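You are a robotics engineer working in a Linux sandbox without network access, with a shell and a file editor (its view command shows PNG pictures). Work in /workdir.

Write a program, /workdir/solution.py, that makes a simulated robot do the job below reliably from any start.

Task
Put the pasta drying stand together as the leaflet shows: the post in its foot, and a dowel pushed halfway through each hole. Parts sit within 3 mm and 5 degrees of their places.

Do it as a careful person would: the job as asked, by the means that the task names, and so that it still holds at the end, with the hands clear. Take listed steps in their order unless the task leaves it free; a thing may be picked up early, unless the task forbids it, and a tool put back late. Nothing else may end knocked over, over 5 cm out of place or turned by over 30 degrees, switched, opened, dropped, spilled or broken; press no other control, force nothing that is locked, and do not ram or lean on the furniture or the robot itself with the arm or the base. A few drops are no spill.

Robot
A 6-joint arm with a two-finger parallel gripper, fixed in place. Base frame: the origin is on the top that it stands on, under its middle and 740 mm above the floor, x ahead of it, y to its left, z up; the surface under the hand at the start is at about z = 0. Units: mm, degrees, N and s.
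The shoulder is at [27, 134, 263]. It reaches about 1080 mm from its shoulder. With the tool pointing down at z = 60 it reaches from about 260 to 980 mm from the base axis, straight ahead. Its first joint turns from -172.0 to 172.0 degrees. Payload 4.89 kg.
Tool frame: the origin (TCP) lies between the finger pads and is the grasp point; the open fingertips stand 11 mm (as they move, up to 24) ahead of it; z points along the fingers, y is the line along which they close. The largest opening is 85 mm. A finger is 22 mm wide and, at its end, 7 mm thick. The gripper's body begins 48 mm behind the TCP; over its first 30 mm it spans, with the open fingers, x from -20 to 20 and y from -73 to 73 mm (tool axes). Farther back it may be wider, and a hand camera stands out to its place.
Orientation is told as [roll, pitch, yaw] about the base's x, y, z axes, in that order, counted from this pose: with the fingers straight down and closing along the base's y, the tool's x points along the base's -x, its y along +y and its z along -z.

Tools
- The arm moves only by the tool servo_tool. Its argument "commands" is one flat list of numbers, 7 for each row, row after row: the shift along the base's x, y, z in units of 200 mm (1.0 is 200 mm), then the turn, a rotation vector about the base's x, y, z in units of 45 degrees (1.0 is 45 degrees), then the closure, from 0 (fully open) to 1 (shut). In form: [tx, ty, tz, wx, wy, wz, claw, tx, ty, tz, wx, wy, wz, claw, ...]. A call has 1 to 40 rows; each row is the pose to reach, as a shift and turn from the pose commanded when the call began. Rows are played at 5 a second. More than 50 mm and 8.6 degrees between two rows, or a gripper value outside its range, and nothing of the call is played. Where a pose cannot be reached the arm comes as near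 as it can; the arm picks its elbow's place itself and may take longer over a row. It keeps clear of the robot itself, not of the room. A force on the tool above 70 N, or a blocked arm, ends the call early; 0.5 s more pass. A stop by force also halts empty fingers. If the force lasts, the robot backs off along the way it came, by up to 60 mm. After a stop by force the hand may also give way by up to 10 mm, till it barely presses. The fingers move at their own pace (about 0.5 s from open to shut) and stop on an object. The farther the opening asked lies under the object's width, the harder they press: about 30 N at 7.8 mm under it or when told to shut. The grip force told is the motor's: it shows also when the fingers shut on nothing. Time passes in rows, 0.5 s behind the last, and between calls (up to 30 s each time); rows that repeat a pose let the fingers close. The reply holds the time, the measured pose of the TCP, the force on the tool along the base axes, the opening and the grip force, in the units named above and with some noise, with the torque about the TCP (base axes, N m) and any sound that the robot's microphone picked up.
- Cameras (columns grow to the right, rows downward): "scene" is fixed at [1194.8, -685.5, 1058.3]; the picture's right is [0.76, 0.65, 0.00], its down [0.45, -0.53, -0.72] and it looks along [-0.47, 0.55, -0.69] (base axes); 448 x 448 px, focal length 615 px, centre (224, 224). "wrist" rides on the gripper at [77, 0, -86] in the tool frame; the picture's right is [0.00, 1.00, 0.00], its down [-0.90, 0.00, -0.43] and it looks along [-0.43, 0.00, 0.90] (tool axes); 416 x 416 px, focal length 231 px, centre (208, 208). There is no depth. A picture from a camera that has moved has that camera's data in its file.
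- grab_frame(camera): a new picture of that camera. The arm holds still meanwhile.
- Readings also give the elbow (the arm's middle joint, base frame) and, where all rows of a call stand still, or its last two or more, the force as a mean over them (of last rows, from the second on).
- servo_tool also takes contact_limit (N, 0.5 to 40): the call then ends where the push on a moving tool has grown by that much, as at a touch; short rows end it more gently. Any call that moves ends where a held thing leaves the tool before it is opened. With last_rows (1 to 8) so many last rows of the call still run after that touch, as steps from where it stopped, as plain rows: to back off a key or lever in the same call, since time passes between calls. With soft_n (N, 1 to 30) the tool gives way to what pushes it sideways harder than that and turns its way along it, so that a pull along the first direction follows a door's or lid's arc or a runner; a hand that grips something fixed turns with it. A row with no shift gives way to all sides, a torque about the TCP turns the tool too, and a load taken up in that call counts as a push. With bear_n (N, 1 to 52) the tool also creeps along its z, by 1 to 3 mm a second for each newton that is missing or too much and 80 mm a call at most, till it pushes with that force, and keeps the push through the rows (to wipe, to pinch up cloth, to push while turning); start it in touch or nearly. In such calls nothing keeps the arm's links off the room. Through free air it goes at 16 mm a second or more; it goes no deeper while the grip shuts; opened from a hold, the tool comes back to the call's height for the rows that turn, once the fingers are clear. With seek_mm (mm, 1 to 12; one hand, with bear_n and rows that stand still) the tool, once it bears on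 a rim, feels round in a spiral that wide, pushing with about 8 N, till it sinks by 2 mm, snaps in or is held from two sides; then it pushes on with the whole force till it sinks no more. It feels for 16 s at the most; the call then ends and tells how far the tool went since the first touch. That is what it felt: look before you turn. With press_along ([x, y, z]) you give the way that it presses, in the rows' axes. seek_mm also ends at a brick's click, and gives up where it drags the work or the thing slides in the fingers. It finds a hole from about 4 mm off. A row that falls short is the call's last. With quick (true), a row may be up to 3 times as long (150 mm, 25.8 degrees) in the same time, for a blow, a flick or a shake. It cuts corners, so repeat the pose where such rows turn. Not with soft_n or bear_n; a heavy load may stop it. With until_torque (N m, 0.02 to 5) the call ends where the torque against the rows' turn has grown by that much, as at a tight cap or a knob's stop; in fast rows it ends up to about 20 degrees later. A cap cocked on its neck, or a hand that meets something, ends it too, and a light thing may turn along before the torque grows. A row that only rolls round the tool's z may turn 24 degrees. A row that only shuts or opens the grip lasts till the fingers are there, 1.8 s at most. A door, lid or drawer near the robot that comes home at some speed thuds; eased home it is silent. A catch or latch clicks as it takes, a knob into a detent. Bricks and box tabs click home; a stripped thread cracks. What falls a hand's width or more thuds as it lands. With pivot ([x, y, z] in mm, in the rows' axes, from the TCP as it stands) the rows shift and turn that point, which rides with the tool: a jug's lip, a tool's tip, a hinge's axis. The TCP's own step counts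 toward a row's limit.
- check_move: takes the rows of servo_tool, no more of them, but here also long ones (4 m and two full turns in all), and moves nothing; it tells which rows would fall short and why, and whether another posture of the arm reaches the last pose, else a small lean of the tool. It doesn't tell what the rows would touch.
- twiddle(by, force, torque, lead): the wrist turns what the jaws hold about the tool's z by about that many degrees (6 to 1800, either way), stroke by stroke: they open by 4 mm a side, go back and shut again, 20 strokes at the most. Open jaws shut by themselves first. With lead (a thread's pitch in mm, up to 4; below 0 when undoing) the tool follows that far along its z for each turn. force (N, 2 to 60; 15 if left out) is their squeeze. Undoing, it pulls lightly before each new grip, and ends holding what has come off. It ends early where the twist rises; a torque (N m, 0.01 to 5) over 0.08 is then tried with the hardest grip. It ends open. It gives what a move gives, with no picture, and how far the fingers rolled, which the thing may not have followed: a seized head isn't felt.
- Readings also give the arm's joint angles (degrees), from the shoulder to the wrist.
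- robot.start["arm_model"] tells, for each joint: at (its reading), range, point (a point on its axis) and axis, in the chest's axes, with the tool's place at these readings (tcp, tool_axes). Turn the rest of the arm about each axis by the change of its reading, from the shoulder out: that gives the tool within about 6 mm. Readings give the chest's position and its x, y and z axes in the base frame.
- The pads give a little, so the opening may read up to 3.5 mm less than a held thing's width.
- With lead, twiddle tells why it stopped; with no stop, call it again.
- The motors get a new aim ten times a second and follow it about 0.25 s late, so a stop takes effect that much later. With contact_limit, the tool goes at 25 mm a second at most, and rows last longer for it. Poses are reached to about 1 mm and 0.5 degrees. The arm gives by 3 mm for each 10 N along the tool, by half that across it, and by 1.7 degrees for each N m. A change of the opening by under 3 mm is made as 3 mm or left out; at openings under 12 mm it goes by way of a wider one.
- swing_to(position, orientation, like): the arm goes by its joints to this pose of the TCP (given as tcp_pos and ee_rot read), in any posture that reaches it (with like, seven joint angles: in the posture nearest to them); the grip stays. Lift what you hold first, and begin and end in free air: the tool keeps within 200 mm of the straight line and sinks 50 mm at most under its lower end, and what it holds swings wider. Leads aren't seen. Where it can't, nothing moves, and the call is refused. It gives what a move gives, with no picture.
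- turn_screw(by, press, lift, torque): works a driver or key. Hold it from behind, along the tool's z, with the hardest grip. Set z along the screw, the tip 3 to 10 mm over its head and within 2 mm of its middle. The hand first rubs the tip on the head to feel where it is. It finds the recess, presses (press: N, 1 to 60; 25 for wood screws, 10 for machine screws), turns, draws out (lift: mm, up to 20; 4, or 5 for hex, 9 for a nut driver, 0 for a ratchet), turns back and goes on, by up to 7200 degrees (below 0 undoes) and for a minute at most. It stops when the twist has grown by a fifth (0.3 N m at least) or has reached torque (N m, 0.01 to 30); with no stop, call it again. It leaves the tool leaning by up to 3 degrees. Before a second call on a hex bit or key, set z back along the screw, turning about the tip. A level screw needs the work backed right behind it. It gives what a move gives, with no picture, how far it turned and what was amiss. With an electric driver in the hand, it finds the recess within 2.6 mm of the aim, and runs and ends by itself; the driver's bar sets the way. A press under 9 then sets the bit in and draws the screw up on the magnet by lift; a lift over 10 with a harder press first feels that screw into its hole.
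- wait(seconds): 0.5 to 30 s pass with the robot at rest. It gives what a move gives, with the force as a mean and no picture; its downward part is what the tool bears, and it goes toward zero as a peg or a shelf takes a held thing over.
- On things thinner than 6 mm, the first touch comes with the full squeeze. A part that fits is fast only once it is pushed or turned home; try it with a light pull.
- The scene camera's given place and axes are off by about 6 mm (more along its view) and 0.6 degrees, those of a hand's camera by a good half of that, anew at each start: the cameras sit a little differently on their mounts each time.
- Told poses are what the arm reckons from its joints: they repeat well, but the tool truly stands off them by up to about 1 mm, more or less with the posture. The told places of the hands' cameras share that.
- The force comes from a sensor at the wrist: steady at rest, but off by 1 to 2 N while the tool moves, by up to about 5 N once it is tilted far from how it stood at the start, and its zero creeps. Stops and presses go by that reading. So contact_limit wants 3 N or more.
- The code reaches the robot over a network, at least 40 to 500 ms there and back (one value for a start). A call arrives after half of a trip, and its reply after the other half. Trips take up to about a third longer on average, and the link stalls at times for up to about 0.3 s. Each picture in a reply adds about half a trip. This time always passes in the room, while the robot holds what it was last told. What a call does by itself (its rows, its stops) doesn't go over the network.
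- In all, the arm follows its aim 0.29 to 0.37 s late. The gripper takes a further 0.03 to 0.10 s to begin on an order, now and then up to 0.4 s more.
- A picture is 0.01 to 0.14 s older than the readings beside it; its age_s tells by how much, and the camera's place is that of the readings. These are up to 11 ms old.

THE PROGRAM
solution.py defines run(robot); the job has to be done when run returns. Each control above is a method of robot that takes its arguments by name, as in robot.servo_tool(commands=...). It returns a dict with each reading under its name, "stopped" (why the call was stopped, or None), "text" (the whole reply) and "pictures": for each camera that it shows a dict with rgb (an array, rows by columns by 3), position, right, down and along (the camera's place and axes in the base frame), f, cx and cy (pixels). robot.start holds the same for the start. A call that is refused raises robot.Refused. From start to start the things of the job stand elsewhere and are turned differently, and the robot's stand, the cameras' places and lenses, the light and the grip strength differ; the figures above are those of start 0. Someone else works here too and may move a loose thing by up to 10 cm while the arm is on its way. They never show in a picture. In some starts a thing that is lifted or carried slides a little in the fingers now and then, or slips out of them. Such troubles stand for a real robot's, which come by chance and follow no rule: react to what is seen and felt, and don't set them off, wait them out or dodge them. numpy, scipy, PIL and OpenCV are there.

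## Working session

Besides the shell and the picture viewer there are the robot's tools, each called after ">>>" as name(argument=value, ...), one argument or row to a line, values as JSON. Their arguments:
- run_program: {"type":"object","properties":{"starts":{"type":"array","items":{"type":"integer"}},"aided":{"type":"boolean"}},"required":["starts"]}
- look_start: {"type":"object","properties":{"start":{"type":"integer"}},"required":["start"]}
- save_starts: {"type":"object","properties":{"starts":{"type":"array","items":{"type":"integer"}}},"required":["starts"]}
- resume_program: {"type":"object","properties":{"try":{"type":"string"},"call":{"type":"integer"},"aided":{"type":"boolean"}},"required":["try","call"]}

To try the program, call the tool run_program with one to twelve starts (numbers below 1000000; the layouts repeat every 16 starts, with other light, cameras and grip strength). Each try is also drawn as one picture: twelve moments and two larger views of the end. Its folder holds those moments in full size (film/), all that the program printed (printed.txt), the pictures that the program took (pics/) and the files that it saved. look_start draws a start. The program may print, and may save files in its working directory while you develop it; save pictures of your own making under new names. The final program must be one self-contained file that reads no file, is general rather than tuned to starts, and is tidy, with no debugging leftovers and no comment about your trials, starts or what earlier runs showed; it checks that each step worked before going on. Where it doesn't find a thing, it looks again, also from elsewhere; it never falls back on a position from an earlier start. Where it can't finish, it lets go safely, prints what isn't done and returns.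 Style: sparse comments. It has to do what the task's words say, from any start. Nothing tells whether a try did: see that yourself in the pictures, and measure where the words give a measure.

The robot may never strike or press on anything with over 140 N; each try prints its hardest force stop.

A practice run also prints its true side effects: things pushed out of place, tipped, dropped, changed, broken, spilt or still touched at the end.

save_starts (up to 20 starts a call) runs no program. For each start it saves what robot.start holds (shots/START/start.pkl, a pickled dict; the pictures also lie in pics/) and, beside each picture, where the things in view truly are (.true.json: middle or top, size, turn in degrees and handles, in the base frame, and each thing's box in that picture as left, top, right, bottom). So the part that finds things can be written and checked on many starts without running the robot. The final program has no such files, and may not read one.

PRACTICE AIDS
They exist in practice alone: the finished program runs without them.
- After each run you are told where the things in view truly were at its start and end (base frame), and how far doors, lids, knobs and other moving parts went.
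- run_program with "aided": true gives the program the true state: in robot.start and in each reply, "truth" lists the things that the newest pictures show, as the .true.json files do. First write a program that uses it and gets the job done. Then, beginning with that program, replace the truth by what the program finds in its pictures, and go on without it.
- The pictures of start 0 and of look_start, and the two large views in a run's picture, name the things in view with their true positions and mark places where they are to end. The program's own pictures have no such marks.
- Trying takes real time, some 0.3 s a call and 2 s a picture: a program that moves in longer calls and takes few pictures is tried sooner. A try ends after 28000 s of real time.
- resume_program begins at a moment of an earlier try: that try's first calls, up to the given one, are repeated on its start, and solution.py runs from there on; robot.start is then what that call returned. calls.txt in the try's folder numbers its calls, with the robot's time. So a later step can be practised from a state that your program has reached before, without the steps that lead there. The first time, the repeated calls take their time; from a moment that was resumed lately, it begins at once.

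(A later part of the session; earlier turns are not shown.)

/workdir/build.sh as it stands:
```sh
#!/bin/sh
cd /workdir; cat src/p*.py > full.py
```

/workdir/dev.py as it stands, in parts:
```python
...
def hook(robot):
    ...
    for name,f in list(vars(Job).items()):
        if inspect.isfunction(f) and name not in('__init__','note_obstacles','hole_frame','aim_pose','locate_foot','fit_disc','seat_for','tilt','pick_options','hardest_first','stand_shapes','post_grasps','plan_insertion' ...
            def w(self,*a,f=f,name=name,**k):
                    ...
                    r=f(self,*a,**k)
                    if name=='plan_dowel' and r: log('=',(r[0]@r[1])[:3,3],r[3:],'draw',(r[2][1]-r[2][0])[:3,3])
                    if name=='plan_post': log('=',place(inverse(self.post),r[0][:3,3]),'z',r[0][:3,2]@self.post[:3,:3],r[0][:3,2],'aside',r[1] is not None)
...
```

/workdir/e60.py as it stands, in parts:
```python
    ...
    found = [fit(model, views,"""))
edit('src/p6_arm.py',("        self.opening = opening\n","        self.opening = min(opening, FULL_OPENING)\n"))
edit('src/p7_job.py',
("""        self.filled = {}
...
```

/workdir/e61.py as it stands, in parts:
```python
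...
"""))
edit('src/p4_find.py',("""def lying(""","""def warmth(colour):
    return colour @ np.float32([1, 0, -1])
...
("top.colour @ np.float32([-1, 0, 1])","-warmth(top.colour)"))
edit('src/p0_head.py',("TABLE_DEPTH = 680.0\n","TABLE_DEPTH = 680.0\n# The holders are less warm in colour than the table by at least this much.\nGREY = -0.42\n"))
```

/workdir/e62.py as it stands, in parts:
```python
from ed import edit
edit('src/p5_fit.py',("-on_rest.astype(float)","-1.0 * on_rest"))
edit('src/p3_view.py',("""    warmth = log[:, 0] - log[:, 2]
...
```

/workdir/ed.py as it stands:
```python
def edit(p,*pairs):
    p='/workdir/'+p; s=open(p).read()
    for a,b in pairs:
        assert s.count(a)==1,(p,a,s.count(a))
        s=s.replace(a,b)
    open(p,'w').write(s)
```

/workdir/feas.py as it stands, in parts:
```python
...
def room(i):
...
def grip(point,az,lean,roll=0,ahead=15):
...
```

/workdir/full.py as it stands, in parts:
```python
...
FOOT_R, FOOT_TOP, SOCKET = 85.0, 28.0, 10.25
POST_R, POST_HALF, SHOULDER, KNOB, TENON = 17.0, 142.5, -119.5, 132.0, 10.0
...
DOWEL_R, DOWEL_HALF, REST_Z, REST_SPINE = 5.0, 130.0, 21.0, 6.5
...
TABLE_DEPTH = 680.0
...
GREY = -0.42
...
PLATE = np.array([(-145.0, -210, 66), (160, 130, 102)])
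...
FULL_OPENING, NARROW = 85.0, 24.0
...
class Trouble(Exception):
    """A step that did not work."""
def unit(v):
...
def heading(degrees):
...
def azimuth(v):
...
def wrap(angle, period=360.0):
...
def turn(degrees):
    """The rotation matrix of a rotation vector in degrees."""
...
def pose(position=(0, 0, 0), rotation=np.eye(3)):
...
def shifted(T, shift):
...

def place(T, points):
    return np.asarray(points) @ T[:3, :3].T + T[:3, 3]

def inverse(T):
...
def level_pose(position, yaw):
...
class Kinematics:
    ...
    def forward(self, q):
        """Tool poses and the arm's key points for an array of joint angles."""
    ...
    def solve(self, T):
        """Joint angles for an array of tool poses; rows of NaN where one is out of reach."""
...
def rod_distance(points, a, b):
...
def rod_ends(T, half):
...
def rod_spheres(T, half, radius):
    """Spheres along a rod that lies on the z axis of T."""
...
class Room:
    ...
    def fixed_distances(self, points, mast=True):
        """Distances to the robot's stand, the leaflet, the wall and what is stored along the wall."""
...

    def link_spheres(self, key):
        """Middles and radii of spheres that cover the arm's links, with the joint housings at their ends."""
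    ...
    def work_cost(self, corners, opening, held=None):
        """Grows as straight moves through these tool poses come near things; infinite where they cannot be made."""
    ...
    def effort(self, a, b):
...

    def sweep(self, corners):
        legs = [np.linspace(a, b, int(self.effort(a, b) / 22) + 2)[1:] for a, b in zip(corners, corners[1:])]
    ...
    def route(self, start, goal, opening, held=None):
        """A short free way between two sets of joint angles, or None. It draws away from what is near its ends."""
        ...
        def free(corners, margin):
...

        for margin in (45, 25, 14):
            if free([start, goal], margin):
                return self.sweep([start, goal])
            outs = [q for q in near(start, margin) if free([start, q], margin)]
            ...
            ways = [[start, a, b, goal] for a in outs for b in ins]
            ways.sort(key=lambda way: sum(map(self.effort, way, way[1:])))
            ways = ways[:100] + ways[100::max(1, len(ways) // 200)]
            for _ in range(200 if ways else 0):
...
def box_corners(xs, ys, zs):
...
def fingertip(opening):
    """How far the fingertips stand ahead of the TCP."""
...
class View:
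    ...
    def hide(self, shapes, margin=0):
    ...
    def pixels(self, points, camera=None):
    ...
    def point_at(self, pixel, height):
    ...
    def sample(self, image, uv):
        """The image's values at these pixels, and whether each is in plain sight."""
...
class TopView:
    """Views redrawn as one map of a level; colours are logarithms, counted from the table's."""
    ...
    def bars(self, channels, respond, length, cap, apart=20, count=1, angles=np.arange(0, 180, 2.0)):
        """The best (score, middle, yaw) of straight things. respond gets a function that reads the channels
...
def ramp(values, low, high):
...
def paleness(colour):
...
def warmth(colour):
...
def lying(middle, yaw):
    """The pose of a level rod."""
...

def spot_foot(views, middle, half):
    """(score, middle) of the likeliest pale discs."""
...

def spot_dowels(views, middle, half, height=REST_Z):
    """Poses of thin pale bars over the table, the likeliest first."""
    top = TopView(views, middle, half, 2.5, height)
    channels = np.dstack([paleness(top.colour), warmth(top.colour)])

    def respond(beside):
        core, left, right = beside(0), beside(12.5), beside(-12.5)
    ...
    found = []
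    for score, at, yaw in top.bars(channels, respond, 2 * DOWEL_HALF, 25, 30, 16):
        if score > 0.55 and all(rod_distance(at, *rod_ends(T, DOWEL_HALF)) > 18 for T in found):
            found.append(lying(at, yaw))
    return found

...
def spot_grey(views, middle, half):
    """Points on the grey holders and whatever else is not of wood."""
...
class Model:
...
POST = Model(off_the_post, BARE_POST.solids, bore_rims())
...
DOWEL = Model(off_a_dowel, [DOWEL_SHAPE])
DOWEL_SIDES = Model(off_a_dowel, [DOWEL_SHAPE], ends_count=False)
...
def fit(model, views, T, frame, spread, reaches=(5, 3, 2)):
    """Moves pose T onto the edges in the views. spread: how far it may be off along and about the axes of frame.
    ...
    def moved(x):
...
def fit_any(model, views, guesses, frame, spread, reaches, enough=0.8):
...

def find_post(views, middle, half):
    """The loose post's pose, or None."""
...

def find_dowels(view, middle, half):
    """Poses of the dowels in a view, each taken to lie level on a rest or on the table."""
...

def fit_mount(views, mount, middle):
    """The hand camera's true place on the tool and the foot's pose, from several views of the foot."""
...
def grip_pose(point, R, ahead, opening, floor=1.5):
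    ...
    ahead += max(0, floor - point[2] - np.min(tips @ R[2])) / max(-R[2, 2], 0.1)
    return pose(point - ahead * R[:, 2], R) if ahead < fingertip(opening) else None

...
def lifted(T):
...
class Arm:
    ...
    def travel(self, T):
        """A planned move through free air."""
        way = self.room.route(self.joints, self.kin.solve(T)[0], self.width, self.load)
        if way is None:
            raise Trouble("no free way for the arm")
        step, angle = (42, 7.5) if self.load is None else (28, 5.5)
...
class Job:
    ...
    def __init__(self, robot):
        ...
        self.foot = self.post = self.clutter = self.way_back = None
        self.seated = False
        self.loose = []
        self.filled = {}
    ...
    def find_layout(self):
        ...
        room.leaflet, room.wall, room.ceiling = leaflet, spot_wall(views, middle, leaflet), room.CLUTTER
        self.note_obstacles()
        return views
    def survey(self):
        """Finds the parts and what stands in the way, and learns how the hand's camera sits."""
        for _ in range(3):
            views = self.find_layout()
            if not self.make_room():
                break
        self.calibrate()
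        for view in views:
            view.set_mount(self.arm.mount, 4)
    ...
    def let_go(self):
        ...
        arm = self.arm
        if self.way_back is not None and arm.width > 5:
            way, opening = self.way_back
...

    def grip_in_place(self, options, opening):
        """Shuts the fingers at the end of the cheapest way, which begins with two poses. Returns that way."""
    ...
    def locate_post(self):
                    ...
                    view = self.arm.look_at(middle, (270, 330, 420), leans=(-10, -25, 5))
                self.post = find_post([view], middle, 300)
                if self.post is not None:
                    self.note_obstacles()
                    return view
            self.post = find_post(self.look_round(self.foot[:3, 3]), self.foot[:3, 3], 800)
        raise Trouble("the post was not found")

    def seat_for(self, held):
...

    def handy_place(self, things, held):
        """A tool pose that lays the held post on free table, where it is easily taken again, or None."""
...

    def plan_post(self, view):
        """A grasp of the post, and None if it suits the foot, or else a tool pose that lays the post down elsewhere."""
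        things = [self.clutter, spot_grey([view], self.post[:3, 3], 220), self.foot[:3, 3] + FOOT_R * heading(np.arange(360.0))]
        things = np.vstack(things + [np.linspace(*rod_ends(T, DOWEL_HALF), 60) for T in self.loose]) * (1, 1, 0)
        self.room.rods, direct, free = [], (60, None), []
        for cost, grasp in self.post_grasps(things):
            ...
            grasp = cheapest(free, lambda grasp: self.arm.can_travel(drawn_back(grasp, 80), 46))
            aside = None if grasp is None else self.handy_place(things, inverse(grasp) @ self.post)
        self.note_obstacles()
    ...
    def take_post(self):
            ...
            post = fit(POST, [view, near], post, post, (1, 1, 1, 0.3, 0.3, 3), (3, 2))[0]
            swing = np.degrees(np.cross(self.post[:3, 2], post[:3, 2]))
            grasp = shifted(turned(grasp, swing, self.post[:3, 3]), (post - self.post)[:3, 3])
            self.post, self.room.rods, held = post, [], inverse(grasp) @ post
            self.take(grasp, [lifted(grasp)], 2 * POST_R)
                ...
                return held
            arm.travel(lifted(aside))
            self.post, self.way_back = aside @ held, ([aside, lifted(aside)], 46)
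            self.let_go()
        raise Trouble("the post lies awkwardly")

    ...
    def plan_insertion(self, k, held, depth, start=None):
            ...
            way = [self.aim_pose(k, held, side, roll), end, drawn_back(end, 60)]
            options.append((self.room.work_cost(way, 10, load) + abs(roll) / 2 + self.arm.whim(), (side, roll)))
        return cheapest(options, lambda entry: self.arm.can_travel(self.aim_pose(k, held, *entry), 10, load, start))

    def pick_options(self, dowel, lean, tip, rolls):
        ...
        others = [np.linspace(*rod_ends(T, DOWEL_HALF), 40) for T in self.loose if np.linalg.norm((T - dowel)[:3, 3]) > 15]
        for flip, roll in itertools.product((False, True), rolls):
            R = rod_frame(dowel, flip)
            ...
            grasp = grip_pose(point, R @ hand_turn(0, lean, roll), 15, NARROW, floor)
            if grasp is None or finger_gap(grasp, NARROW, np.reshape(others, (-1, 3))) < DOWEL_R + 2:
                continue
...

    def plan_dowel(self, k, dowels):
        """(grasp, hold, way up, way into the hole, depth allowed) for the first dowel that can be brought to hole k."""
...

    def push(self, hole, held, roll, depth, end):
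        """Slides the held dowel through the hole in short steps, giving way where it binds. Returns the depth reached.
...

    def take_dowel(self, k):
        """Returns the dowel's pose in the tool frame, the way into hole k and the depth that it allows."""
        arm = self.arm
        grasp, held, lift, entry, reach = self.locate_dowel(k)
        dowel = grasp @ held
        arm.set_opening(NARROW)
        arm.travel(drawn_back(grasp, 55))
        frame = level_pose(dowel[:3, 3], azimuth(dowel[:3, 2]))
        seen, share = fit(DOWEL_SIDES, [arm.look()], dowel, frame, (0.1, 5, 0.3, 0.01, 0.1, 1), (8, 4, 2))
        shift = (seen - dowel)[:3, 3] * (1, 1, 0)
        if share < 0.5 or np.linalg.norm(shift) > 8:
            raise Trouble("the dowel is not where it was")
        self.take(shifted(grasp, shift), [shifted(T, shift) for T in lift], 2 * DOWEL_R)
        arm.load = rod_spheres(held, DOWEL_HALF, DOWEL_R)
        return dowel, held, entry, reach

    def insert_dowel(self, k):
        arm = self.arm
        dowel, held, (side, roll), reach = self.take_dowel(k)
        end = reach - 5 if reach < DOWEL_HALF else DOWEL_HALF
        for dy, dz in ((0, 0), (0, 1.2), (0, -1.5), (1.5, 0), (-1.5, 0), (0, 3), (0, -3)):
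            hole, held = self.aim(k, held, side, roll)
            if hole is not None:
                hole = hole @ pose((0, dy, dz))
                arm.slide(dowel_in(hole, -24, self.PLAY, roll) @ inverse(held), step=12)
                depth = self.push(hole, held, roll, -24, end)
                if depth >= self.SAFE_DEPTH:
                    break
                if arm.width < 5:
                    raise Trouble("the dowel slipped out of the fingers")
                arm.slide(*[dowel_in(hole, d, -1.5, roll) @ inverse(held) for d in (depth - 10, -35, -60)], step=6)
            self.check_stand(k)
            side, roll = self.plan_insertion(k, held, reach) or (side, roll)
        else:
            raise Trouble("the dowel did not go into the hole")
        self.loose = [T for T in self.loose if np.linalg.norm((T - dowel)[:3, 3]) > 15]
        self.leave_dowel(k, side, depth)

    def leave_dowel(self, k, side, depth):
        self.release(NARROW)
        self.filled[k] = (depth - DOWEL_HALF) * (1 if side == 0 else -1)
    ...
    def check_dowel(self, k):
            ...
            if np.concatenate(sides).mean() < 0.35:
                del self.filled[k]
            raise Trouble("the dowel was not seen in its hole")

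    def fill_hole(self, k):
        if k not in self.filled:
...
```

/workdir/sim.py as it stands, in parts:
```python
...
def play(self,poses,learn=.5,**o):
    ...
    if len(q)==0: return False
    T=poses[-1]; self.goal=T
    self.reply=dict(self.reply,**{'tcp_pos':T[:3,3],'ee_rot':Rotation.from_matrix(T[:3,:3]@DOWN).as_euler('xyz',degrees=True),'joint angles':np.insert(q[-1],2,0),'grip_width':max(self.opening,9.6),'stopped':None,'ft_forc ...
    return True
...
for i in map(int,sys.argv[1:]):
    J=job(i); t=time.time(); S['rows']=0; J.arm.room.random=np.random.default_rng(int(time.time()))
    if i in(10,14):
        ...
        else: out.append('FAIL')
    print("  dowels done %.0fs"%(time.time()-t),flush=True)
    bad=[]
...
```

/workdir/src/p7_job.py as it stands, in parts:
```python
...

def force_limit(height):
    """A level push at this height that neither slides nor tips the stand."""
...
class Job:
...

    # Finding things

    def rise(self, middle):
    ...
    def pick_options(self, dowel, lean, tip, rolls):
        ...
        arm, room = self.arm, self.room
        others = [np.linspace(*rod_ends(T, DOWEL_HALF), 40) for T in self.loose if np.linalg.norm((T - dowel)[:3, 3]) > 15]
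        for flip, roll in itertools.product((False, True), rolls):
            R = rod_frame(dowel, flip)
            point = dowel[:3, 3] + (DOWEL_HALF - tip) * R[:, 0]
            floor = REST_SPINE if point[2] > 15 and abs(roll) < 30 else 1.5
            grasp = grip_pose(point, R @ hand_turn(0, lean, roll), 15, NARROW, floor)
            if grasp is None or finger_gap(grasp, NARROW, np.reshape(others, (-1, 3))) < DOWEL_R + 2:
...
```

```bash
cd /workdir && python - <<'EOF'
s=open('sim.py').read()
s=s.replace("    T=poses[-1]; self.goal=T\n","""    if self.load is not None and sys._getframe(1).f_code.co_name=='travel':
        p=np.array([place(T,self.load[5,:3]) for T in poses]); ins=place(inverse(self.room.wall),p)[:,1]+TABLE_DEPTH
        fd=self.room.fixed_distances(p*(1,1,0)+30*Z)[:3].min(0)
        S['carry'].append(np.column_stack([ins,np.linalg.norm((p-J.foot[:3,3])[:,:2],axis=1),fd,p[:,2]]))
    T=poses[-1]; self.goal=T
""").replace("S['rows']=0;","S['rows']=0; S['carry']=[];")
a=s.index('    print("  dowels done')
s=s[:a]+"""    c=np.vstack(S['carry'])
    print('L',i,*out,'carry rows',len(c),'edge<30 %.2f'%np.mean(c[:,0]<30),'end %d'%sum(x[-1,0]<30 for x in S['carry']),'stand %.2f'%np.mean(c[:,1]<140),'fixed %.2f'%np.mean(c[:,2]<30),'z %.0f'%c[:,3].mean(),'%.0fs'%(time.time()-t),flush=True)
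"""
open('sim2.py','w').write(s)
EOF
(python sim2.py 0 1 2 3 4 5 6 7 > s2a.txt 2>&1 &) ; python sim2.py 8 9 10 11 12 13 14 15 > s2b.txt 2>&1; sleep 20; cat s2a.txt s2b.txt
```

```text
L 0 (180, -12)/130 (180, 24)/130 (180, 0)/90 (180, 0)/90 (180, 0)/130 (180, 0)/130 carry rows 279 edge<30 0.19 end 0 stand 0.00 fixed 0.00 z 213 16s
L 1 (0, 0)/35 (0, 0)/35 (0, 0)/35 (180, 0)/130 (180, 0)/130 (180, 0)/130 carry rows 292 edge<30 0.00 end 0 stand 0.06 fixed 0.00 z 228 15s
L 2 (180, 0)/35 (0, 0)/90 (0, 0)/35 (0, 0)/90 (0, 0)/35 (0, 0)/35 carry rows 125 edge<30 0.07 end 0 stand 0.05 fixed 0.00 z 174 14s
L 3 (0, 0)/130 (0, 0)/130 (0, 0)/130 (0, 0)/130 (0, 0)/130 (180, 24)/130 carry rows 227 edge<30 0.01 end 0 stand 0.09 fixed 0.02 z 209 12s
L 4 (180, 0)/35 (180, 0)/90 (180, 0)/35 (180, 0)/35 (180, 0)/130 (180, 0)/130 carry rows 268 edge<30 0.22 end 1 stand 0.00 fixed 0.00 z 195 9s
d4: no free way for the arm
d4: no free way for the arm
L 5 (0, 0)/90 (180, 0)/130 (180, 0)/130 (0, 0)/90 (180, 0)/90 (180, 0)/90 carry rows 275 edge<30 0.18 end 3 stand 0.21 fixed 0.00 z 246 75s
L 8 (180, 0)/35 (180, 0)/130 (180, 0)/90 (180, 0)/35 (180, 0)/35 (180, 0)/130 carry rows 228 edge<30 0.14 end 0 stand 0.00 fixed 0.00 z 259 13s
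L 9 (180, 0)/35 (0, 0)/130 (0, 0)/35 (0, 0)/35 (0, 0)/130 (0, 0)/130 carry rows 406 edge<30 0.45 end 2 stand 0.07 fixed 0.00 z 226 15s
L 10 (180, 0)/130 (180, 0)/130 (180, -12)/130 (180, 0)/130 (0, 0)/130 (0, 0)/130 carry rows 297 edge<30 0.09 end 0 stand 0.00 fixed 0.00 z 212 13s
L 11 (0, 0)/35 (0, 0)/35 (0, 0)/90 (0, 0)/130 (0, 0)/130 (0, -12)/130 carry rows 241 edge<30 0.43 end 0 stand 0.00 fixed 0.00 z 253 13s
L 12 (180, -12)/130 (0, 0)/90 (180, 0)/90 (0, 0)/130 (0, 0)/130 (180, -24)/130 carry rows 198 edge<30 0.15 end 1 stand 0.07 fixed 0.00 z 230 17s
L 13 (0, -12)/130 (180, 0)/130 (180, 0)/130 (0, 0)/130 (0, 0)/130 (180, 12)/130 carry rows 235 edge<30 0.35 end 1 stand 0.00 fixed 0.00 z 223 13s
L 14 (0, 0)/90 (180, 0)/90 (0, 0)/90 (0, 0)/130 (0, 0)/130 (0, -24)/130 carry rows 237 edge<30 0.64 end 4 stand 0.00 fixed 0.00 z 204 38s
L 15 (0, 0)/90 (0, 0)/90 (0, 0)/90 (180, -12)/130 (0, 0)/130 (180, 0)/130 carry rows 226 edge<30 0.38 end 0 stand 0.00 fixed 0.00 z 216 25s
```

```bash
cd /workdir && cat feas.py t_route.py | head -90; cat s2a.txt | tail -2; python - <<'EOF'
import json,glob
f=sorted(glob.glob('/workdir/shots/0/**/*.true.json',recursive=True))
for t in json.load(open(f[0])) if isinstance(json.load(open(f[0])),list) else json.load(open(f[0])).values(): print(t)
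EOF
```

```text
from lay import *
from full import *
np.set_printoptions(precision=0,suppress=True,linewidth=220)
K=Kinematics(start(0))
GUESS={1:(309,-639,138),5:(-125,-767,69),6:(-245,-850,92),7:(820,-242,180),8:(-215,-640,90)}
def room(i):
    L=layout(i); r=Room(K)
    l=[*L['leaflet'][0]['centre'][:2],L['leaflet'][0]['yaw']] if 'leaflet' in L else GUESS[i]
    r.leaflet=level_pose([*l[:2],0],l[2])@pose((0,-96,0))
    a,o=WALL[i]; r.wall=level_pose(heading(a)*o,a-90)
    return L,r
def grip(point,az,lean,roll=0,ahead=15):
    R=turn(az*Z)@turn(roll*X)@turn(-lean*Y)@DOWN
    return pose(point-ahead*R[:,2],R)
def rodpose(c,az): return pose(c,turn(az*Z)@turn(90*Y))
if __name__=='__main__':
  for i in range(16):
    L,r=room(i); f=L['round foot'][0]; c=np.array([*f['centre'][:2],0.])
    print('L',i,'r',np.hypot(c[0]-60,c[1]).round())
    for lean,Lg,near in((25,178,48),(20,145,55),(12,105,70)):
        r.rods=[(c,c+275*Z,17)]
        out=[]
        for k in range(6):
            res=[]
            for h in(127,247):
              best='  -  '
              for roll in (0,12,-12,24,-24):
                for az in (f['yaw']+30*k,f['yaw']+30*k+180):
                  u=heading(az)
                  T0=grip(c+h*Z-u*(Lg+70),az,lean,roll)
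                  held=rod_spheres(inverse(T0)@rodpose(c+h*Z-u*200,az),130,5)
                  r0=r.work_clearance([T0,grip(c+h*Z-u*max(near,Lg-130),az,lean,roll)],10,held)
                  if r0>12 and best=='  -  ': best='%2d:%2d'%(abs(roll),r0)
              res.append(best)
            out.append('/'.join(res))
        r.rods=[]; o2=[]
        for d in L['dowel']:
            best='-'
            for roll in (0,8,-8,16,-16):
              for sg in(0,180):
                az=d['yaw']+sg; cc=np.array(d['centre'],float); T=grip(cc-(Lg-130)*heading(az),az,lean,roll)
                if r.work_clearance([shifted(T,70*Z),T],32)>12 and best=='-': best=str(abs(roll))
            o2.append(best)
        print('  ',lean,'  '.join(out),'   picks',*o2)
from feas import *
from types import SimpleNamespace
np.set_printoptions(precision=1,suppress=True,linewidth=220)
def job(i,filled=()):
    L,r=room(i); J=Job(SimpleNamespace(start=start(i))); J.room=J.arm.room=r; r.ceiling=r.CLUTTER
    f=L['round foot'][0]; J.foot=level_pose([*f['centre'][:2],0],f['yaw']); J.post=shifted(J.foot,SEAT_Z*Z); J.filled={k:0 for k in filled}; J.seated=True
    J.loose=[lying(np.array(d['centre'],float),d['yaw']) for d in L['dowel']]
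    J.note_obstacles(); return J
if __name__=='__main__':
    J=job(0,range(3)); r=J.room
    D=[d for d in J.loose if d[0,3]<500]
    dowel,held,lift,_,_=J.plan_dowel(3,D); g=dowel@inverse(held); print(g[:3,3],g[:3,2])
    for b in (0,55,100,150):
        q=K.solve(drawn_back(g,b)); print(b,q,r.clearance(q,30),r.clearance(q,30,working=True))
    q=K.solve(drawn_back(g,55))[0]
    print(r.route(J.arm.joints,q,30) is not None)
L 6 (180, 0)/130 (0, 0)/90 (0, 0)/35 (0, 0)/130 (0, 0)/35 (0, 0)/90 carry rows 241 edge<30 0.34 end 5 stand 0.00 fixed 0.00 z 221 91s
L 7 (0, 0)/90 (180, 0)/35 (0, 0)/35 (180, 0)/130 (0, 0)/130 (180, 0)/130 carry rows 313 edge<30 0.17 end 0 stand 0.00 fixed 0.00 z 208 15s
0.0
[{'name': 'round foot', 'centre': [587.0, 197.0, 14.0], 'size': [169.0, 169.0, 28.0], 'yaw': 179.0, 'tilt': 0, 'foot_top_z': [0.0, 28.0], 'box': [234, 196, 304, 252]}, {'name': 'drilled post', 'centre': [648.0, -54.0, 17.0], 'size': [34.0, 34.0, 285.0], 'yaw': 46.0, 'tilt': 90, 'foot_top_z': [-1.0, 35.0], 'box': [208, 246, 234, 354]}, {'name': 'dowel', 'centre': [344.0, 51.0, 21.0], 'size': [260.0, 10.0, 10.0], 'yaw': 20.0, 'tilt': 8, 'foot_top_z': [15.0, 27.0], 'box': [107, 194, 204, 222]}, {'name': 'dowel', 'centre': [327.0, 95.0, 21.0], 'size': [260.0, 10.0, 10.0], 'yaw': 20.0, 'tilt': 8, 'foot_top_z': [15.0, 27.0], 'box': [116, 183, 211, 210]}, {'name': 'dowel', 'centre': [312.0, 137.0, 21.0], 'size': [260.0, 10.0, 10.0], 'yaw': 20.0, 'tilt': 8, 'foot_top_z': [15.0, 27.0], 'box': [124, 172, 218, 198]}, {'name': 'dowel', 'centre': [851.0, -8.0, 21.0], 'size': [260.0, 10.0, 10.0], 'yaw': 1.0, 'tilt': 8, 'foot_top_z': [15.0, 27.0], 'box': [259, 299, 368, 369]}, {'name': 'dowel', 'centre': [850.0, 39.0, 21.0], 'size': [260.0, 10.0, 10.0], 'yaw': 1.0, 'tilt': 8, 'foot_top_z': [15.0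, 27.0], 'box': [272, 286, 380, 353]}, {'name': 'dowel', 'centre': [850.0, 84.0, 21.0], 'size': [260.0, 10.0, 10.0], 'yaw': 1.0, 'tilt': 8, 'foot_top_z': [15.0, 27.0], 'box': [284, 274, 391, 338]}, {'name': 'leaflet', 'centre': [241.0, 337.0, 133.0], 'size': [420.0, 193.0, 265.0], 'yaw': -2.0, 'tilt': 0, 'foot_top_z': [0.0, 265.0], 'box': [126, 28, 280, 194]}, {'name': 'dowel rest', 'centre': [327.0, 94.0, 11.0], 'size': [180.0, 124.0, 22.0], 'yaw': 20.0, 'tilt': 0, 'foot_top_z': [0.0, 22.0], 'box': [120, 175, 205, 226]}, {'name': 'post block', 'centre': [740.0, 205.0, 13.0], 'size': [90.0, 90.0, 26.0], 'yaw': 0.0, 'tilt': 0, 'foot_top_z': [0.0, 26.0], 'box': [296, 230, 350, 275]}]
```

```bash
cd /workdir && cp -r src src_bak33 && cat > e63.py <<'EOF'
from ed import edit
edit('src/p7_job.py',
("""        others = [np.linspace(*rod_ends(T, DOWEL_HALF), 40) for T in self.loose if np.linalg.norm((T - dowel)[:3, 3]) > 15]
""","""        others = [np.linspace(*rod_ends(T, DOWEL_HALF), 40) for T in self.loose if np.linalg.norm((T - dowel)[:3, 3]) > 15]
        things = self.things()
"""),
("""            floor = REST_SPINE if point[2] > 15 and abs(roll) < 30 else 1.5
""","""            if on_a_rest(dowel):
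                floor = REST_SPINE if abs(roll) < 30 else 1.5
            else:
                floor = FOOT_TOP + 1 if np.any(np.all(np.abs((things - point) @ R[:, :2]) < (19, 25), 1)) else 0.6
"""),
("""def force_limit(height):""","""def on_a_rest(dowel):
    return np.abs(rod_ends(dowel, DOWEL_HALF)[:, 2] - REST_Z).max() < 3


def force_limit(height):"""),
("""    # Finding things
""","""    def things(self):
        \"\"\"Points on the table that the holders and the foot cover.\"\"\"
        disc = np.multiply.outer(np.arange(FOOT_R, 0, -8), heading(np.arange(0, 360, 3.0))).reshape(-1, 3)
        return np.vstack([self.clutter, self.foot[:3, 3] + disc]) * (1, 1, 0)

    # Finding things
"""))
EOF
PYTHONPATH=. python e63.py && ./build.sh && cat > mc.py <<'EOF'
import sys,time
from feas import *
from t_route import job
import pickle
np.set_printoptions(precision=0,suppress=True,linewidth=220)
def boxes(i):
    L=layout(i); out=[]
    D=sorted(L['dowel'],key=lambda d:np.hypot(*d['centre'][:2]))
    for g in (D[:3],D[3:]):
        c=np.mean([d['centre'] for d in g],0); T=level_pose(c*(1,1,0),g[0]['yaw'])
        out+=[(T@pose((s*80,0,0)),(10,62),20) for s in(1,-1)]+[(T,(80,11),5)]
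    for b in L.get('post block',[]): out.append((level_pose(np.array(b['centre'])*(1,1,0),b['yaw']),(45,45),26))
    return out
def height(B,foot,p):
    h=np.zeros(len(p))
    for T,half,z in B: h=np.where(np.all(np.abs(place(inverse(T),p)[:,:2])<half,1),np.maximum(h,z),h)
    return np.where(np.linalg.norm((p-foot)[:,:2],axis=1)<85,28,h)
def rest(B,foot,c,yaw):
    s=np.arange(-130,131,2.); h=height(B,foot,c+s[:,None]*heading(yaw))+5
    m=min(np.linspace(-.25,.25,201),key=lambda m:(h-m*s).max()+1e-3*abs(m)); z=(h-m*s).max()
    return pose(c*(1,1,0)+z*Z,turn(yaw*Z)@turn((90-np.degrees(np.arctan(m)))*Y))
def setup(i):
    J=job(i); B=boxes(i); foot=J.foot[:3,3]
    if i in(10,14): J.room.leaflet=shifted(J.room.leaflet,{10:16,14:68}[i]*J.room.leaflet[:3,1])
    g=np.stack(np.meshgrid(np.arange(-600,600,3.),np.arange(-600,600,3.),[0.]),-1).reshape(-1,3)+foot
    J.clutter=g[height(B,foot+9999,g)>0]
    return J,B,foot
def samples(i,n,rng):
    J,B,foot=setup(i); ALL=list(J.loose)
    while n:
        k=rng.integers(6); d=ALL[rng.integers(6)][:3,3]; aim=foot+190*heading(rng.uniform(0,360))
        c=d+(aim-d)*rng.uniform()+rng.normal(0,45,3); c[2]=0
        T=rest(B,foot,c,rng.uniform(0,360)); ax=np.linspace(*rod_ends(T,130),20)
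        if place(inverse(J.room.wall),c)[1]+TABLE_DEPTH<10 or J.room.fixed_distances(ax).min()<5 or np.linalg.norm((ax-foot)[:,:2],axis=1).min()<22: continue
        n-=1; J.filled={j:0 for j in range(k)}; J.note_obstacles(); J.loose=[T]
        yield J,k,T
if __name__=='__main__':
  for i in map(int,sys.argv[1:]):
    out=[]; t=time.time()
    for J,k,T in samples(i,10,np.random.default_rng(i)):
        p=J.plan_dowel(k,[T]); out.append('%s(z%d d%d)'%('--' if p is None else p[4],T[2,3],np.linalg.norm((T-J.foot)[:2,3])))
    print('L',i,*out,'%.0fs'%(time.time()-t),flush=True)
EOF
(python mc.py 0 1 2 3 4 5 6 7 > s2a.txt 2>&1 &) ; python mc.py 8 9 10 11 12 13 14 15 > s2b.txt 2>&1; sleep 15; cat s2a.txt s2b.txt; cat s2a.txt s2b.txt | grep -o -- "--" | wc -l
```

```text
L 0 130(z16 d333) 35(z26 d190) --(z5 d172) 90(z5 d186) 90(z5 d162) --(z32 d107) 130(z21 d249) --(z25 d252) 90(z22 d165) 90(z19 d207) 25s
L 1 --(z25 d320) 35(z19 d281) 130(z20 d254) 130(z8 d364) --(z5 d173) 130(z24 d217) 90(z5 d192) 35(z24 d177) --(z29 d95) 130(z21 d163) 51s
L 2 --(z31 d225) 130(z33 d78) --(z5 d95) 130(z19 d205) --(z5 d96) --(z20 d179) 90(z31 d118) --(z5 d162) 130(z24 d132) --(z5 d230) 6s
L 3 130(z23 d182) 130(z17 d230) 130(z17 d366) 130(z25 d416) 90(z5 d220) 130(z19 d199) 35(z25 d175) 130(z15 d307) --(z27 d424) 35(z23 d180) 6s
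L 4 130(z28 d169) --(z5 d148) 90(z5 d176) --(z20 d173) 35(z20 d187) --(z25 d224) 130(z21 d169) --(z20 d267) 90(z5 d145) 130(z8 d302) 5s
L 5 --(z5 d89) --(z5 d97) 35(z20 d222) 130(z22 d138) --(z25 d290) --(z5 d110) 90(z5 d248) 130(z19 d194) --(z25 d210) 35(z17 d161) 7s
L 8 --(z9 d318) 130(z15 d155) --(z25 d213) 35(z21 d182) 35(z9 d270) 35(z7 d208) 35(z15 d282) 35(z5 d118) --(z33 d80) --(z5 d177) 3s
L 9 90(z18 d285) --(z23 d249) 130(z17 d163) 90(z29 d152) 130(z21 d172) 130(z21 d167) 130(z24 d252) 130(z17 d318) --(z5 d142) --(z21 d238) 8s
L 10 --(z21 d163) --(z18 d267) 130(z23 d324) 90(z5 d140) 90(z5 d141) 130(z26 d208) --(z5 d234) 130(z24 d229) 90(z20 d179) 90(z5 d160) 6s
L 11 90(z5 d256) 130(z10 d216) 35(z5 d230) --(z25 d266) 130(z30 d138) 130(z10 d229) 35(z9 d354) 35(z5 d239) --(z33 d67) 130(z19 d144) 4s
L 12 --(z25 d332) 90(z5 d160) 90(z29 d146) 90(z20 d167) --(z18 d194) 130(z20 d187) 35(z20 d175) --(z23 d216) --(z5 d116) 35(z16 d322) 10s
L 13 --(z33 d74) 35(z20 d216) --(z5 d120) --(z32 d87) 90(z21 d165) --(z5 d143) --(z22 d220) 90(z8 d254) 130(z7 d261) 130(z29 d137) 39s
L 14 90(z5 d168) --(z5 d138) 90(z16 d255) 90(z5 d120) 90(z22 d154) 130(z8 d273) --(z21 d232) --(z5 d146) 90(z32 d168) 130(z26 d170) 10s
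L 15 35(z22 d221) 90(z5 d189) --(z5 d134) --(z9 d203) --(z33 d63) 130(z25 d232) --(z5 d94) 35(z9 d274) --(z10 d270) --(z5 d119) 6s
52
```

```bash
cd /workdir && cat > e64.py <<'EOF'
from ed import edit
edit('src/p0_head.py',
("""def place(T, points):""","""def swung(T, middle, axis):
    \"\"\"Pose T moved to this middle, with its z axis turned the short way onto this one.\"\"\"
    return pose(middle, turn(np.degrees(np.cross(T[:3, 2], unit(axis)))) @ T[:3, :3])


def place(T, points):"""))
edit('src/p2_room.py',
("""    def link_spheres(self, key):""","""    def inside(self, points):
        \"\"\"How far the points lie in from the table's front edge.\"\"\"
        return place(inverse(self.wall), points)[..., 1] + TABLE_DEPTH

    def link_spheres(self, key):"""),
("""    def sweep(self, corners):""","""    def lengths(self, ways, held):
        \"\"\"The effort along each way. A load is best kept over the table, so stretches past its edge count for more.\"\"\"
        starts, ends = np.array(ways)[:, :-1], np.array(ways)[:, 1:]
        legs = self.effort(starts, ends)
        if held is not None:
            T = self.kin.forward(np.linspace(starts, ends, 5).reshape(-1, 6))[0]
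            outside = ramp(self.inside(T[:, :3, :3] @ held[:, :3].mean(0) + T[:, :3, 3]), 90, 10)
            legs *= 1 + 5 * outside.reshape(5, *legs.shape).mean(0)
        return legs.sum(1)

    def sweep(self, corners):"""),
("""        for margin in (45, 25, 14):
            if free([start, goal], margin):
""","""        handy = self.lengths([[start, goal]], held)[0] <= 1.3 * self.effort(start, goal)
        for margin in (45, 25, 14):
            if handy and free([start, goal], margin):
"""),
("""            ways.sort(key=lambda way: sum(map(self.effort, way, way[1:])))
""","""            ways = [ways[i] for i in np.argsort(self.lengths(ways, held))]
"""))
edit('src/p4_find.py',
("""def spot_dowels(views, middle, half, height=REST_Z):
    \"\"\"Poses of thin pale bars over the table, the likeliest first.\"\"\"
    top = TopView(views, middle, half, 2.5, height)
    channels = np.dstack([paleness(top.colour), warmth(top.colour)])

    def respond(beside):""","""def spot_dowels(views, middle, half, heights=(REST_Z,)):
    \"\"\"Poses of thin pale bars at these heights over the table, the likeliest first.\"\"\"
    def respond(beside):"""),
("""    for score, at, yaw in top.bars(channels, respond, 2 * DOWEL_HALF, 25, 30, 16):
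        if score > 0.55 and all(rod_distance(at, *rod_ends(T, DOWEL_HALF)) > 18 for T in found):
            found.append(lying(at, yaw))
""","""    for top in (TopView(views, middle, half, 2.5, height) for height in heights):
        channels = np.dstack([paleness(top.colour), warmth(top.colour)])
        for score, at, yaw in top.bars(channels, respond, 2 * DOWEL_HALF, 25, 30, 16):
            if score > 0.55 and not any(same_dowel(lying(at, yaw), T) for T in found):
                found.append(lying(at, yaw))
"""),
("""def spot_foot(views, middle, half):""","""def same_dowel(T, other):
    \"\"\"Whether the middle part of one dowel runs along the other, as seen from above.\"\"\"
    return rod_distance(rod_ends(T, 50) * (1, 1, 0), *(rod_ends(other, DOWEL_HALF + 30) * (1, 1, 0))).max() < 22


def spot_foot(views, middle, half):"""))
edit('src/p5_fit.py',
("""def find_post(views, middle, half):""","""def at_heights(view, T, half, heights):
    \"\"\"The rod that looks in the view like the one at T, but has its ends at these heights.\"\"\"
    a, b = (view.point_at(view.pixels(end), z) for end, z in zip(rod_ends(T, half), heights))
    return swung(T, (a + b) / 2, b - a)


def fit_fallen(model, views, T, half, radius):
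    \"\"\"Fits a rod that may lie aslant on other things. T is how it looks in the first view.\"\"\"
    guesses = [at_heights(views[0], T, half, radius + np.array(pair)) for pair in itertools.product((16, 0, 36), repeat=2)]
    frame = level_pose(T[:3, 3], azimuth(T[:3, 2]))
    return fit_any(model, views, guesses, frame, (8, 8, 8, 0.02, 4, 3), (8, 5, 3, 2), 0.9)


def find_post(views, middle, half):"""))
s=open('src/p5_fit.py').read(); a=s.index('def find_dowels'); b=s.index('def fit_mount')
s=s[:a]+'''def find_dowels(views, middle, half):
    """Poses of the dowels in the first view. Without a second, each is taken to lie level on a rest or on the table."""
    view, found = views[0], []
    for T in spot_dowels([view], middle, half):
        if len(views) > 1:
            guesses = [(fit_fallen(DOWEL_SIDES, views, T, DOWEL_HALF, DOWEL_R)[0], 0.2)]
        else:
            beside = view.sample(view.log, view.pixels(place(T, box_corners((0,), (-12, 12), np.arange(-120, 121, 3)))))[0]
            over_grey = np.mean(warmth(beside - view.table) < GREY) > 0.1
            guesses = [(fit_resting(DOWEL, views, at_heights(view, T, DOWEL_HALF, (z, z)), (6, 3))[0], bonus)
                       for z, bonus in ((REST_Z, 0.2), (DOWEL_R, -1.0 * over_grey))]
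        fits = []
        for (guess, bonus), span in itertools.product(guesses, (8, 80)):
            shift, ends = find_ends(views, guess, span)
            dowel, share = fit_resting(DOWEL, views, guess @ pose(shift * Z), (2, 2))
            fits.append((share + ends + bonus, share, dowel))
        score, share, T = max(fits, key=lambda entry: entry[0])
        if score > 1.3 and share > 0.62 and not any(same_dowel(T, other) for other in found):
            found.append(T)
    return found


'''+s[b:]
open('src/p5_fit.py','w').write(s)
edit('src/p6_arm.py',
("if ahead < fingertip(opening) else None","if ahead < fingertip(opening) - 1.2 else None"),
("""        way = self.room.route(self.joints, self.kin.solve(T)[0], self.width, self.load)
        if way is None:
""","""        for _ in range(3):
            way = self.room.route(self.joints, self.kin.solve(T)[0], self.width, self.load)
            if way is not None:
                break
        else:
"""))
s=open('src/p7_job.py').read()
def between(a,b,new):
    global s
    i=s.index(a); j=s.index(b,i); s=s[:i]+new+s[j:]
between('    def things(self):','    # Finding things','''    def things(self):
        """Points on the table that the holders and the foot cover."""
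        disc = np.multiply.outer(np.arange(FOOT_R, 0, -8), heading(np.arange(0, 360, 3.0))).reshape(-1, 3)
        return np.vstack([self.clutter, self.foot[:3, 3] + disc]) * (1, 1, 0)

    def dowel_points(self, but=None):
        """Points along the loose dowels."""
        ends = [rod_ends(T, DOWEL_HALF) for T in self.loose if but is None or not same_dowel(T, but)]
        return np.reshape([np.linspace(a, b, 60) for a, b in ends], (-1, 3))

''')
between('    def handy_place(','    def plan_post(','')
between('    def grip_in_place(','    def grip_in_place(','''    def handy_place(self, rod, grasp, radius, things, grips):
        """A tool pose that lays the grasped rod on free table, or None.
        There it must be easy to take by one of the grips: (way along it, the tool's yaw and lean, cost)."""
        room, options, held = self.room, [], inverse(grasp) @ rod
        level, opening = swung(rod, radius * Z, rod[:3, 2] * (1, 1, 0)), 2 * radius + 12
        steps, near = np.arange(-360, 361, 30), cKDTree(things[:, :2])
        for x, y, yaw in itertools.product(steps, steps, range(0, 360, 20)):
            T = level_pose(self.foot[:3, 3] + (x, y, 0), yaw) @ level
            axis = np.linspace(*rod_ends(T, POST_HALF), 15)
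            gap = near.query(axis[:, :2], distance_upper_bound=70)[0].min()
            if (gap > radius + 21 and room.inside(axis).min() > 5 * radius + 15
                    and room.fixed_distances(np.vstack([axis, axis + 30 * Z])).min() > 38):
                tools = [T @ inverse(held)] + [grip_pose(place(T, along * Z), rod_frame(T, False) @ hand_turn(*angles), 8, opening, 0)
                                               for along, *angles, _ in grips]
                costs = [room.work_cost([drawn_back(tool, 80), tool, lifted(tool)], opening) for tool in tools]
                cost = costs[0] + min(np.add(costs[1:], [grip[-1] for grip in grips]))
                cost += max(0, 60 - gap) + np.hypot(x, y) / 50 + abs(wrap(yaw)) / 30
                options.append((cost + self.arm.whim(), tools[0]))
        return cheapest(options, lambda T: self.arm.can_travel(lifted(T), 2 * radius, rod_spheres(held, POST_HALF, radius)))

    def lay_down(self, T, opening):
        """Lowers what is held to tool pose T, or till it touches."""
        arm = self.arm
        arm.travel(lifted(T))
        arm.slide(T, step=5, contact_limit=4)
        self.release(opening)

    def look_across(self, rod):
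        """An oblique picture of a lying rod, which shows how high its ends are."""
        yaws = azimuth(rod[:3, 2]) + np.add.outer([90, 270], [0, -20, 20, -40, 40]).ravel()
        return self.arm.look_at(rod[:3, 3], (330, 400, 480), yaws, (25, 15, -30))

''')
between('        things = [self.clutter, spot_grey([view]','        self.room.rods, direct, free','''        things = np.vstack([self.things(), spot_grey([view], self.post[:3, 3], 220), self.dowel_points()]) * (1, 1, 0)
''')
between('            aside = None if grasp is None','        self.note_obstacles()','''            if grasp is not None:
                aside = self.handy_place(self.post, grasp, POST_R, things, ((30, 0, -35, 0), (30, 0, -12, 8)))
''')
between('            arm.travel(lifted(aside))','        raise Trouble("the post lies','''            self.lay_down(aside, 46)
            self.post = aside @ held
''')
between('            swing = np.degrees(np.cross(self.post','            self.post, self.room.rods','''            grasp = swung(self.post, post[:3, 3], post[:3, 2]) @ inverse(self.post) @ grasp
''')
between('                self.post = find_post([view], middle, 300)','            self.post = find_post(self.look_round','''                self.post = find_post([view], middle, 300)
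                if self.post is not None and self.post[2, 2] < 0.9 and self.spilled:
                    self.post = fit_fallen(POST, [view, self.look_across(self.post)], self.post, POST_HALF, POST_R)[0]
                if self.post is not None:
                    self.note_obstacles()
                    return view
''')
between('        if self.way_back is not None and arm.width > 5:','        if self.way_back is not None and arm.width > 5:','''        self.spilled |= self.way_back is not None
''')
between('        others = [np.linspace(*rod_ends(T, DOWEL_HALF), 40)','        for flip, roll in','''        things, others = self.things(), self.dowel_points(but=dowel)
''')
s=s.replace("finger_gap(grasp, NARROW, np.reshape(others, (-1, 3)))","finger_gap(grasp, NARROW, others)")
between('    def plan_dowel(','    def push(','''    def plan_direct(self, k, dowels):
        """(grasp, hold, way up, way into the hole, depth allowed) for the first dowel that can be brought to hole k."""
        ways = [(*grip, self.EASY_ROLLS) for grip in self.GRIPS] + [(*grip, self.STEEP_ROLLS) for grip in self.GRIPS[:0:-1]]
        for dowel, (lean, tip, nearest, rolls) in itertools.product(dowels, ways):
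            pick = cheapest(self.pick_options(dowel, lean, tip, rolls), self.can_pick)
            entry = pick and self.plan_insertion(k, pick[1], tip - nearest, pick[2][-1])
            if entry:
                return (*pick, entry, tip - nearest)
        return None

    def plan_move(self, dowels):
        """(grasp, hold, way up, tool pose that lays it on free table, 0) for the first dowel that can be moved."""
        for dowel in dowels:
            picks = [(cost + abs(tip - DOWEL_HALF) / 8 + lean / 3, pick)
                     for lean, tip in itertools.product((0, 12, 25, 40), range(10, 251, 20))
                     for cost, pick in self.pick_options(dowel, lean, tip, (0,))]
            pick = cheapest(picks, self.can_pick)
            things = np.vstack([self.things(), self.dowel_points(but=dowel)])
            aside = pick and self.handy_place(dowel, pick[0], DOWEL_R, things, ((25, 0, 12, 0), (-25, 180, 12, 0)))
            if aside is not None:
                return (*pick, aside, 0)
        return None

    def can_pick(self, pick):
        return self.arm.can_travel(drawn_back(pick[0], 55), NARROW)

    def plan_dowel(self, k, dowels):
        """Fallen dowels come first, as they may lie on others."""
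        fallen, resting = ([T for T in dowels if on_a_rest(T) == wanted] for wanted in (False, True))
        return self.plan_direct(k, fallen) or self.plan_move(fallen) or self.plan_direct(k, resting) or self.plan_move(resting)

    def hide_stand(self, views):
        for view in views:
            view.hide([place(self.post, shape) for shape in self.stand_shapes()] + [box_corners(*PLATE.T)], 4)
        return views

    def locate_dowel(self, k):
        """The plan for a loose dowel that has just been seen from close by."""
        arm, searched = self.arm, 0
        arm.set_opening(FULL_OPENING)
        while searched < 3:
            plan = self.plan_dowel(k, self.hardest_first(self.loose))
            if plan is None:
                views, searched = self.hide_stand(self.look_round(self.foot[:3, 3])), searched + 1
                self.loose = spot_dowels(views, self.foot[:3, 3], 850, (REST_Z, DOWEL_R, 35))
                continue
            dowel = plan[0] @ plan[1]
            middle, self.loose = dowel[:3, 3], [T for T in self.loose if not same_dowel(T, dowel)]
            views = [arm.look_at(middle, (320, 390, 470))] + ([self.look_across(dowel)] if self.spilled or searched else [])
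            seen = sorted(find_dowels(self.hide_stand(views), middle, 280), key=lambda T: np.linalg.norm(T[:3, 3] - middle))
            self.loose = [T for T in self.loose if not any(same_dowel(T, S) for S in seen)] + seen
            plan = self.plan_dowel(k, seen)
            if plan is not None:
                return plan
            searched += 0.25
        raise Trouble("no loose dowel was found within reach")

''')
between('    def take_dowel(','    def leave_dowel(','''    def take_dowel(self, k):
        """Returns the dowel's pose in the tool frame, the way into hole k and the depth that it allows."""
        arm = self.arm
        for _ in range(4):
            grasp, held, lift, goal, reach = self.locate_dowel(k)
            dowel = grasp @ held
            arm.set_opening(NARROW)
            arm.travel(drawn_back(grasp, 55))
            frame = level_pose(dowel[:3, 3], azimuth(dowel[:3, 2]))
            seen, share = fit(DOWEL_SIDES, [arm.look()], dowel, frame, (0.1, 5, 0.3, 0.01, 0.1, 1), (8, 4, 2))
            shift = (seen - dowel)[:3, 3] * (1, 1, 0)
            if share < 0.5 or np.linalg.norm(shift) > 8:
                raise Trouble("the dowel is not where it was")
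            self.take(shifted(grasp, shift), [shifted(T, shift) for T in lift], 2 * DOWEL_R)
            arm.load = rod_spheres(held, DOWEL_HALF, DOWEL_R)
            self.loose = [T for T in self.loose if not same_dowel(T, dowel)]
            if reach:
                return held, goal, reach
            self.lay_down(goal, NARROW)
            self.loose.append(goal @ held)
        raise Trouble("the dowel lies awkwardly")

    def insert_dowel(self, k):
        arm = self.arm
        held, (side, roll), reach = self.take_dowel(k)
        end = reach - 5 if reach < DOWEL_HALF else DOWEL_HALF
        for dy, dz in ((0, 0), (0, 1.2), (0, -1.5), (1.5, 0), (-1.5, 0), (0, 3), (0, -3)):
            hole, held = self.aim(k, held, side, roll)
            if hole is not None:
                hole = hole @ pose((0, dy, dz))
                arm.slide(dowel_in(hole, -24, self.PLAY, roll) @ inverse(held), step=12)
                depth = self.push(hole, held, roll, -24, end)
                if depth < self.SAFE_DEPTH and arm.width > 5:
                    arm.slide(*[dowel_in(hole, d, -1.5, roll) @ inverse(held) for d in (depth - 10, -35, -60)], step=6)
                # A dowel that has slipped out of the fingers may well have stayed in the hole.
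                if depth >= self.SAFE_DEPTH or arm.width < 5:
                    return self.leave_dowel(k, side, depth)
            self.check_stand(k)
            side, roll = self.plan_insertion(k, held, reach) or (side, roll)
        raise Trouble("the dowel did not go into the hole")

''')
open('src/p7_job.py','w').write(s)
edit('src/p7_job.py',
("        self.seated = False\n        self.loose","        self.seated = self.spilled = False\n        self.loose"),
("""        self.spilled |= self.way_back is not None
""","""        if self.way_back is not None:
            self.note_spill()
"""),
("""    def things(self):""","""    def note_spill(self):
        \"\"\"After a part has got away or been put back, the loose ones are sought anew and no longer taken to lie level.\"\"\"
        self.spilled = True
        if self.seated:
            self.loose = []

    def things(self):"""),
("""                del self.filled[k]
""","""                del self.filled[k]
                self.note_obstacles()
                self.note_spill()
"""),
("""            options.append((self.room.work_cost(way, 10, load) + abs(roll) / 2 + self.arm.whim(), (side, roll)))
""","""            overhang = max(0, 40 - self.room.inside((way[0] @ held)[:3, 3]))
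            options.append((self.room.work_cost(way, 10, load) + abs(roll) / 2 + overhang / 8 + self.arm.whim(), (side, roll)))
"""))
edit('dev.py',("'plan_nudge')","'plan_nudge','things','dowel_points','can_pick','hide_stand','plan_direct')"),
("r[3:],'draw'","r[3:] if r[4] else ('MOVE',(r[3]@r[1])[:3,3]),'slope %.1f'%np.degrees((r[0]@r[1])[2,2]),'draw'"))
EOF
PYTHONPATH=. python e64.py && ./build.sh && python -m pyflakes full.py; sed -i "s/'--' if p is None else p\[4\]/'--' if p is None else p[4] or 'mv'/" mc.py; (python mc.py 0 1 2 3 4 5 6 7 > s2a.txt 2>&1 &) ; python mc.py 8 9 10 11 12 13 14 15 > s2b.txt 2>&1; sleep 15; cat s2a.txt s2b.txt; cat s2a.txt s2b.txt | grep -o -- "--" | wc -l
```

```text
L 0 130(z16 d333) 35(z26 d190) --(z5 d172) 35(z5 d186) 35(z5 d162) mv(z32 d107) 130(z21 d249) --(z25 d252) 90(z22 d165) 90(z19 d207) 15s
L 1 mv(z25 d320) 35(z19 d281) 130(z20 d254) 130(z8 d364) mv(z5 d173) 130(z24 d217) 35(z5 d192) 35(z24 d177) mv(z29 d95) 130(z21 d163) 49s
L 2 --(z31 d225) 130(z33 d78) mv(z5 d95) 130(z19 d205) mv(z5 d96) mv(z20 d179) 90(z31 d118) mv(z5 d162) 130(z24 d132) mv(z5 d230) 19s
L 3 130(z23 d182) 130(z17 d230) 130(z17 d366) 130(z25 d416) 35(z5 d220) 130(z19 d199) 35(z25 d175) 130(z15 d307) mv(z27 d424) 35(z23 d180) 9s
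L 4 130(z28 d169) --(z5 d148) 35(z5 d176) --(z20 d173) 35(z20 d187) mv(z25 d224) 130(z21 d169) mv(z20 d267) 35(z5 d145) 130(z8 d302) 10s
L 5 mv(z5 d89) mv(z5 d97) 35(z20 d222) 130(z22 d138) mv(z25 d290) mv(z5 d110) 35(z5 d248) 130(z19 d194) mv(z25 d210) 35(z17 d161) 18s
L 6 --(z25 d285) 130(z16 d330) 130(z9 d275) 35(z5 d230) 130(z8 d236) 90(z7 d175) 35(z19 d266) 35(z5 d135) 35(z20 d184) 35(z5 d191) 9s
L 7 mv(z33 d60) 35(z9 d318) 130(z24 d230) 130(z20 d180) mv(z31 d219) 130(z9 d300) mv(z5 d202) 130(z20 d301) 35(z5 d176) 130(z21 d276) 25s
L 8 mv(z9 d318) 130(z15 d155) mv(z25 d213) 35(z21 d182) 35(z9 d270) 35(z7 d208) 35(z15 d282) 35(z5 d118) --(z33 d80) mv(z5 d177) 13s
L 9 90(z18 d285) mv(z23 d249) 130(z17 d163) 90(z29 d152) 130(z21 d172) 130(z21 d167) 130(z24 d252) 130(z17 d318) mv(z5 d142) mv(z21 d238) 21s
L 10 --(z21 d163) mv(z18 d267) 130(z23 d324) 35(z5 d140) 35(z5 d141) 130(z26 d208) mv(z5 d234) 130(z24 d229) 90(z20 d179) 35(z5 d160) 12s
L 11 mv(z5 d256) 130(z10 d216) 35(z5 d230) --(z25 d266) 130(z30 d138) 130(z10 d229) 35(z9 d354) 35(z5 d239) --(z33 d67) 130(z19 d144) 7s
L 12 mv(z25 d332) 35(z5 d160) 90(z29 d146) 90(z20 d167) mv(z18 d194) 130(z20 d187) 35(z20 d175) mv(z23 d216) mv(z5 d116) 35(z16 d322) 21s
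L 13 --(z33 d74) 35(z20 d216) mv(z5 d120) mv(z32 d87) 90(z21 d165) mv(z5 d143) mv(z22 d220) 90(z8 d254) 130(z7 d261) 130(z29 d137) 50s
L 14 35(z5 d168) mv(z5 d138) 90(z16 d255) mv(z5 d120) 90(z22 d154) 130(z8 d273) mv(z21 d232) mv(z5 d146) 90(z32 d168) 130(z26 d170) 23s
L 15 35(z22 d221) 35(z5 d189) mv(z5 d134) mv(z9 d203) mv(z33 d63) 35(z25 d232) mv(z5 d94) 35(z9 d274) mv(z10 d270) --(z5 d119) 23s
12
python3.13: No module named pyflakes
```

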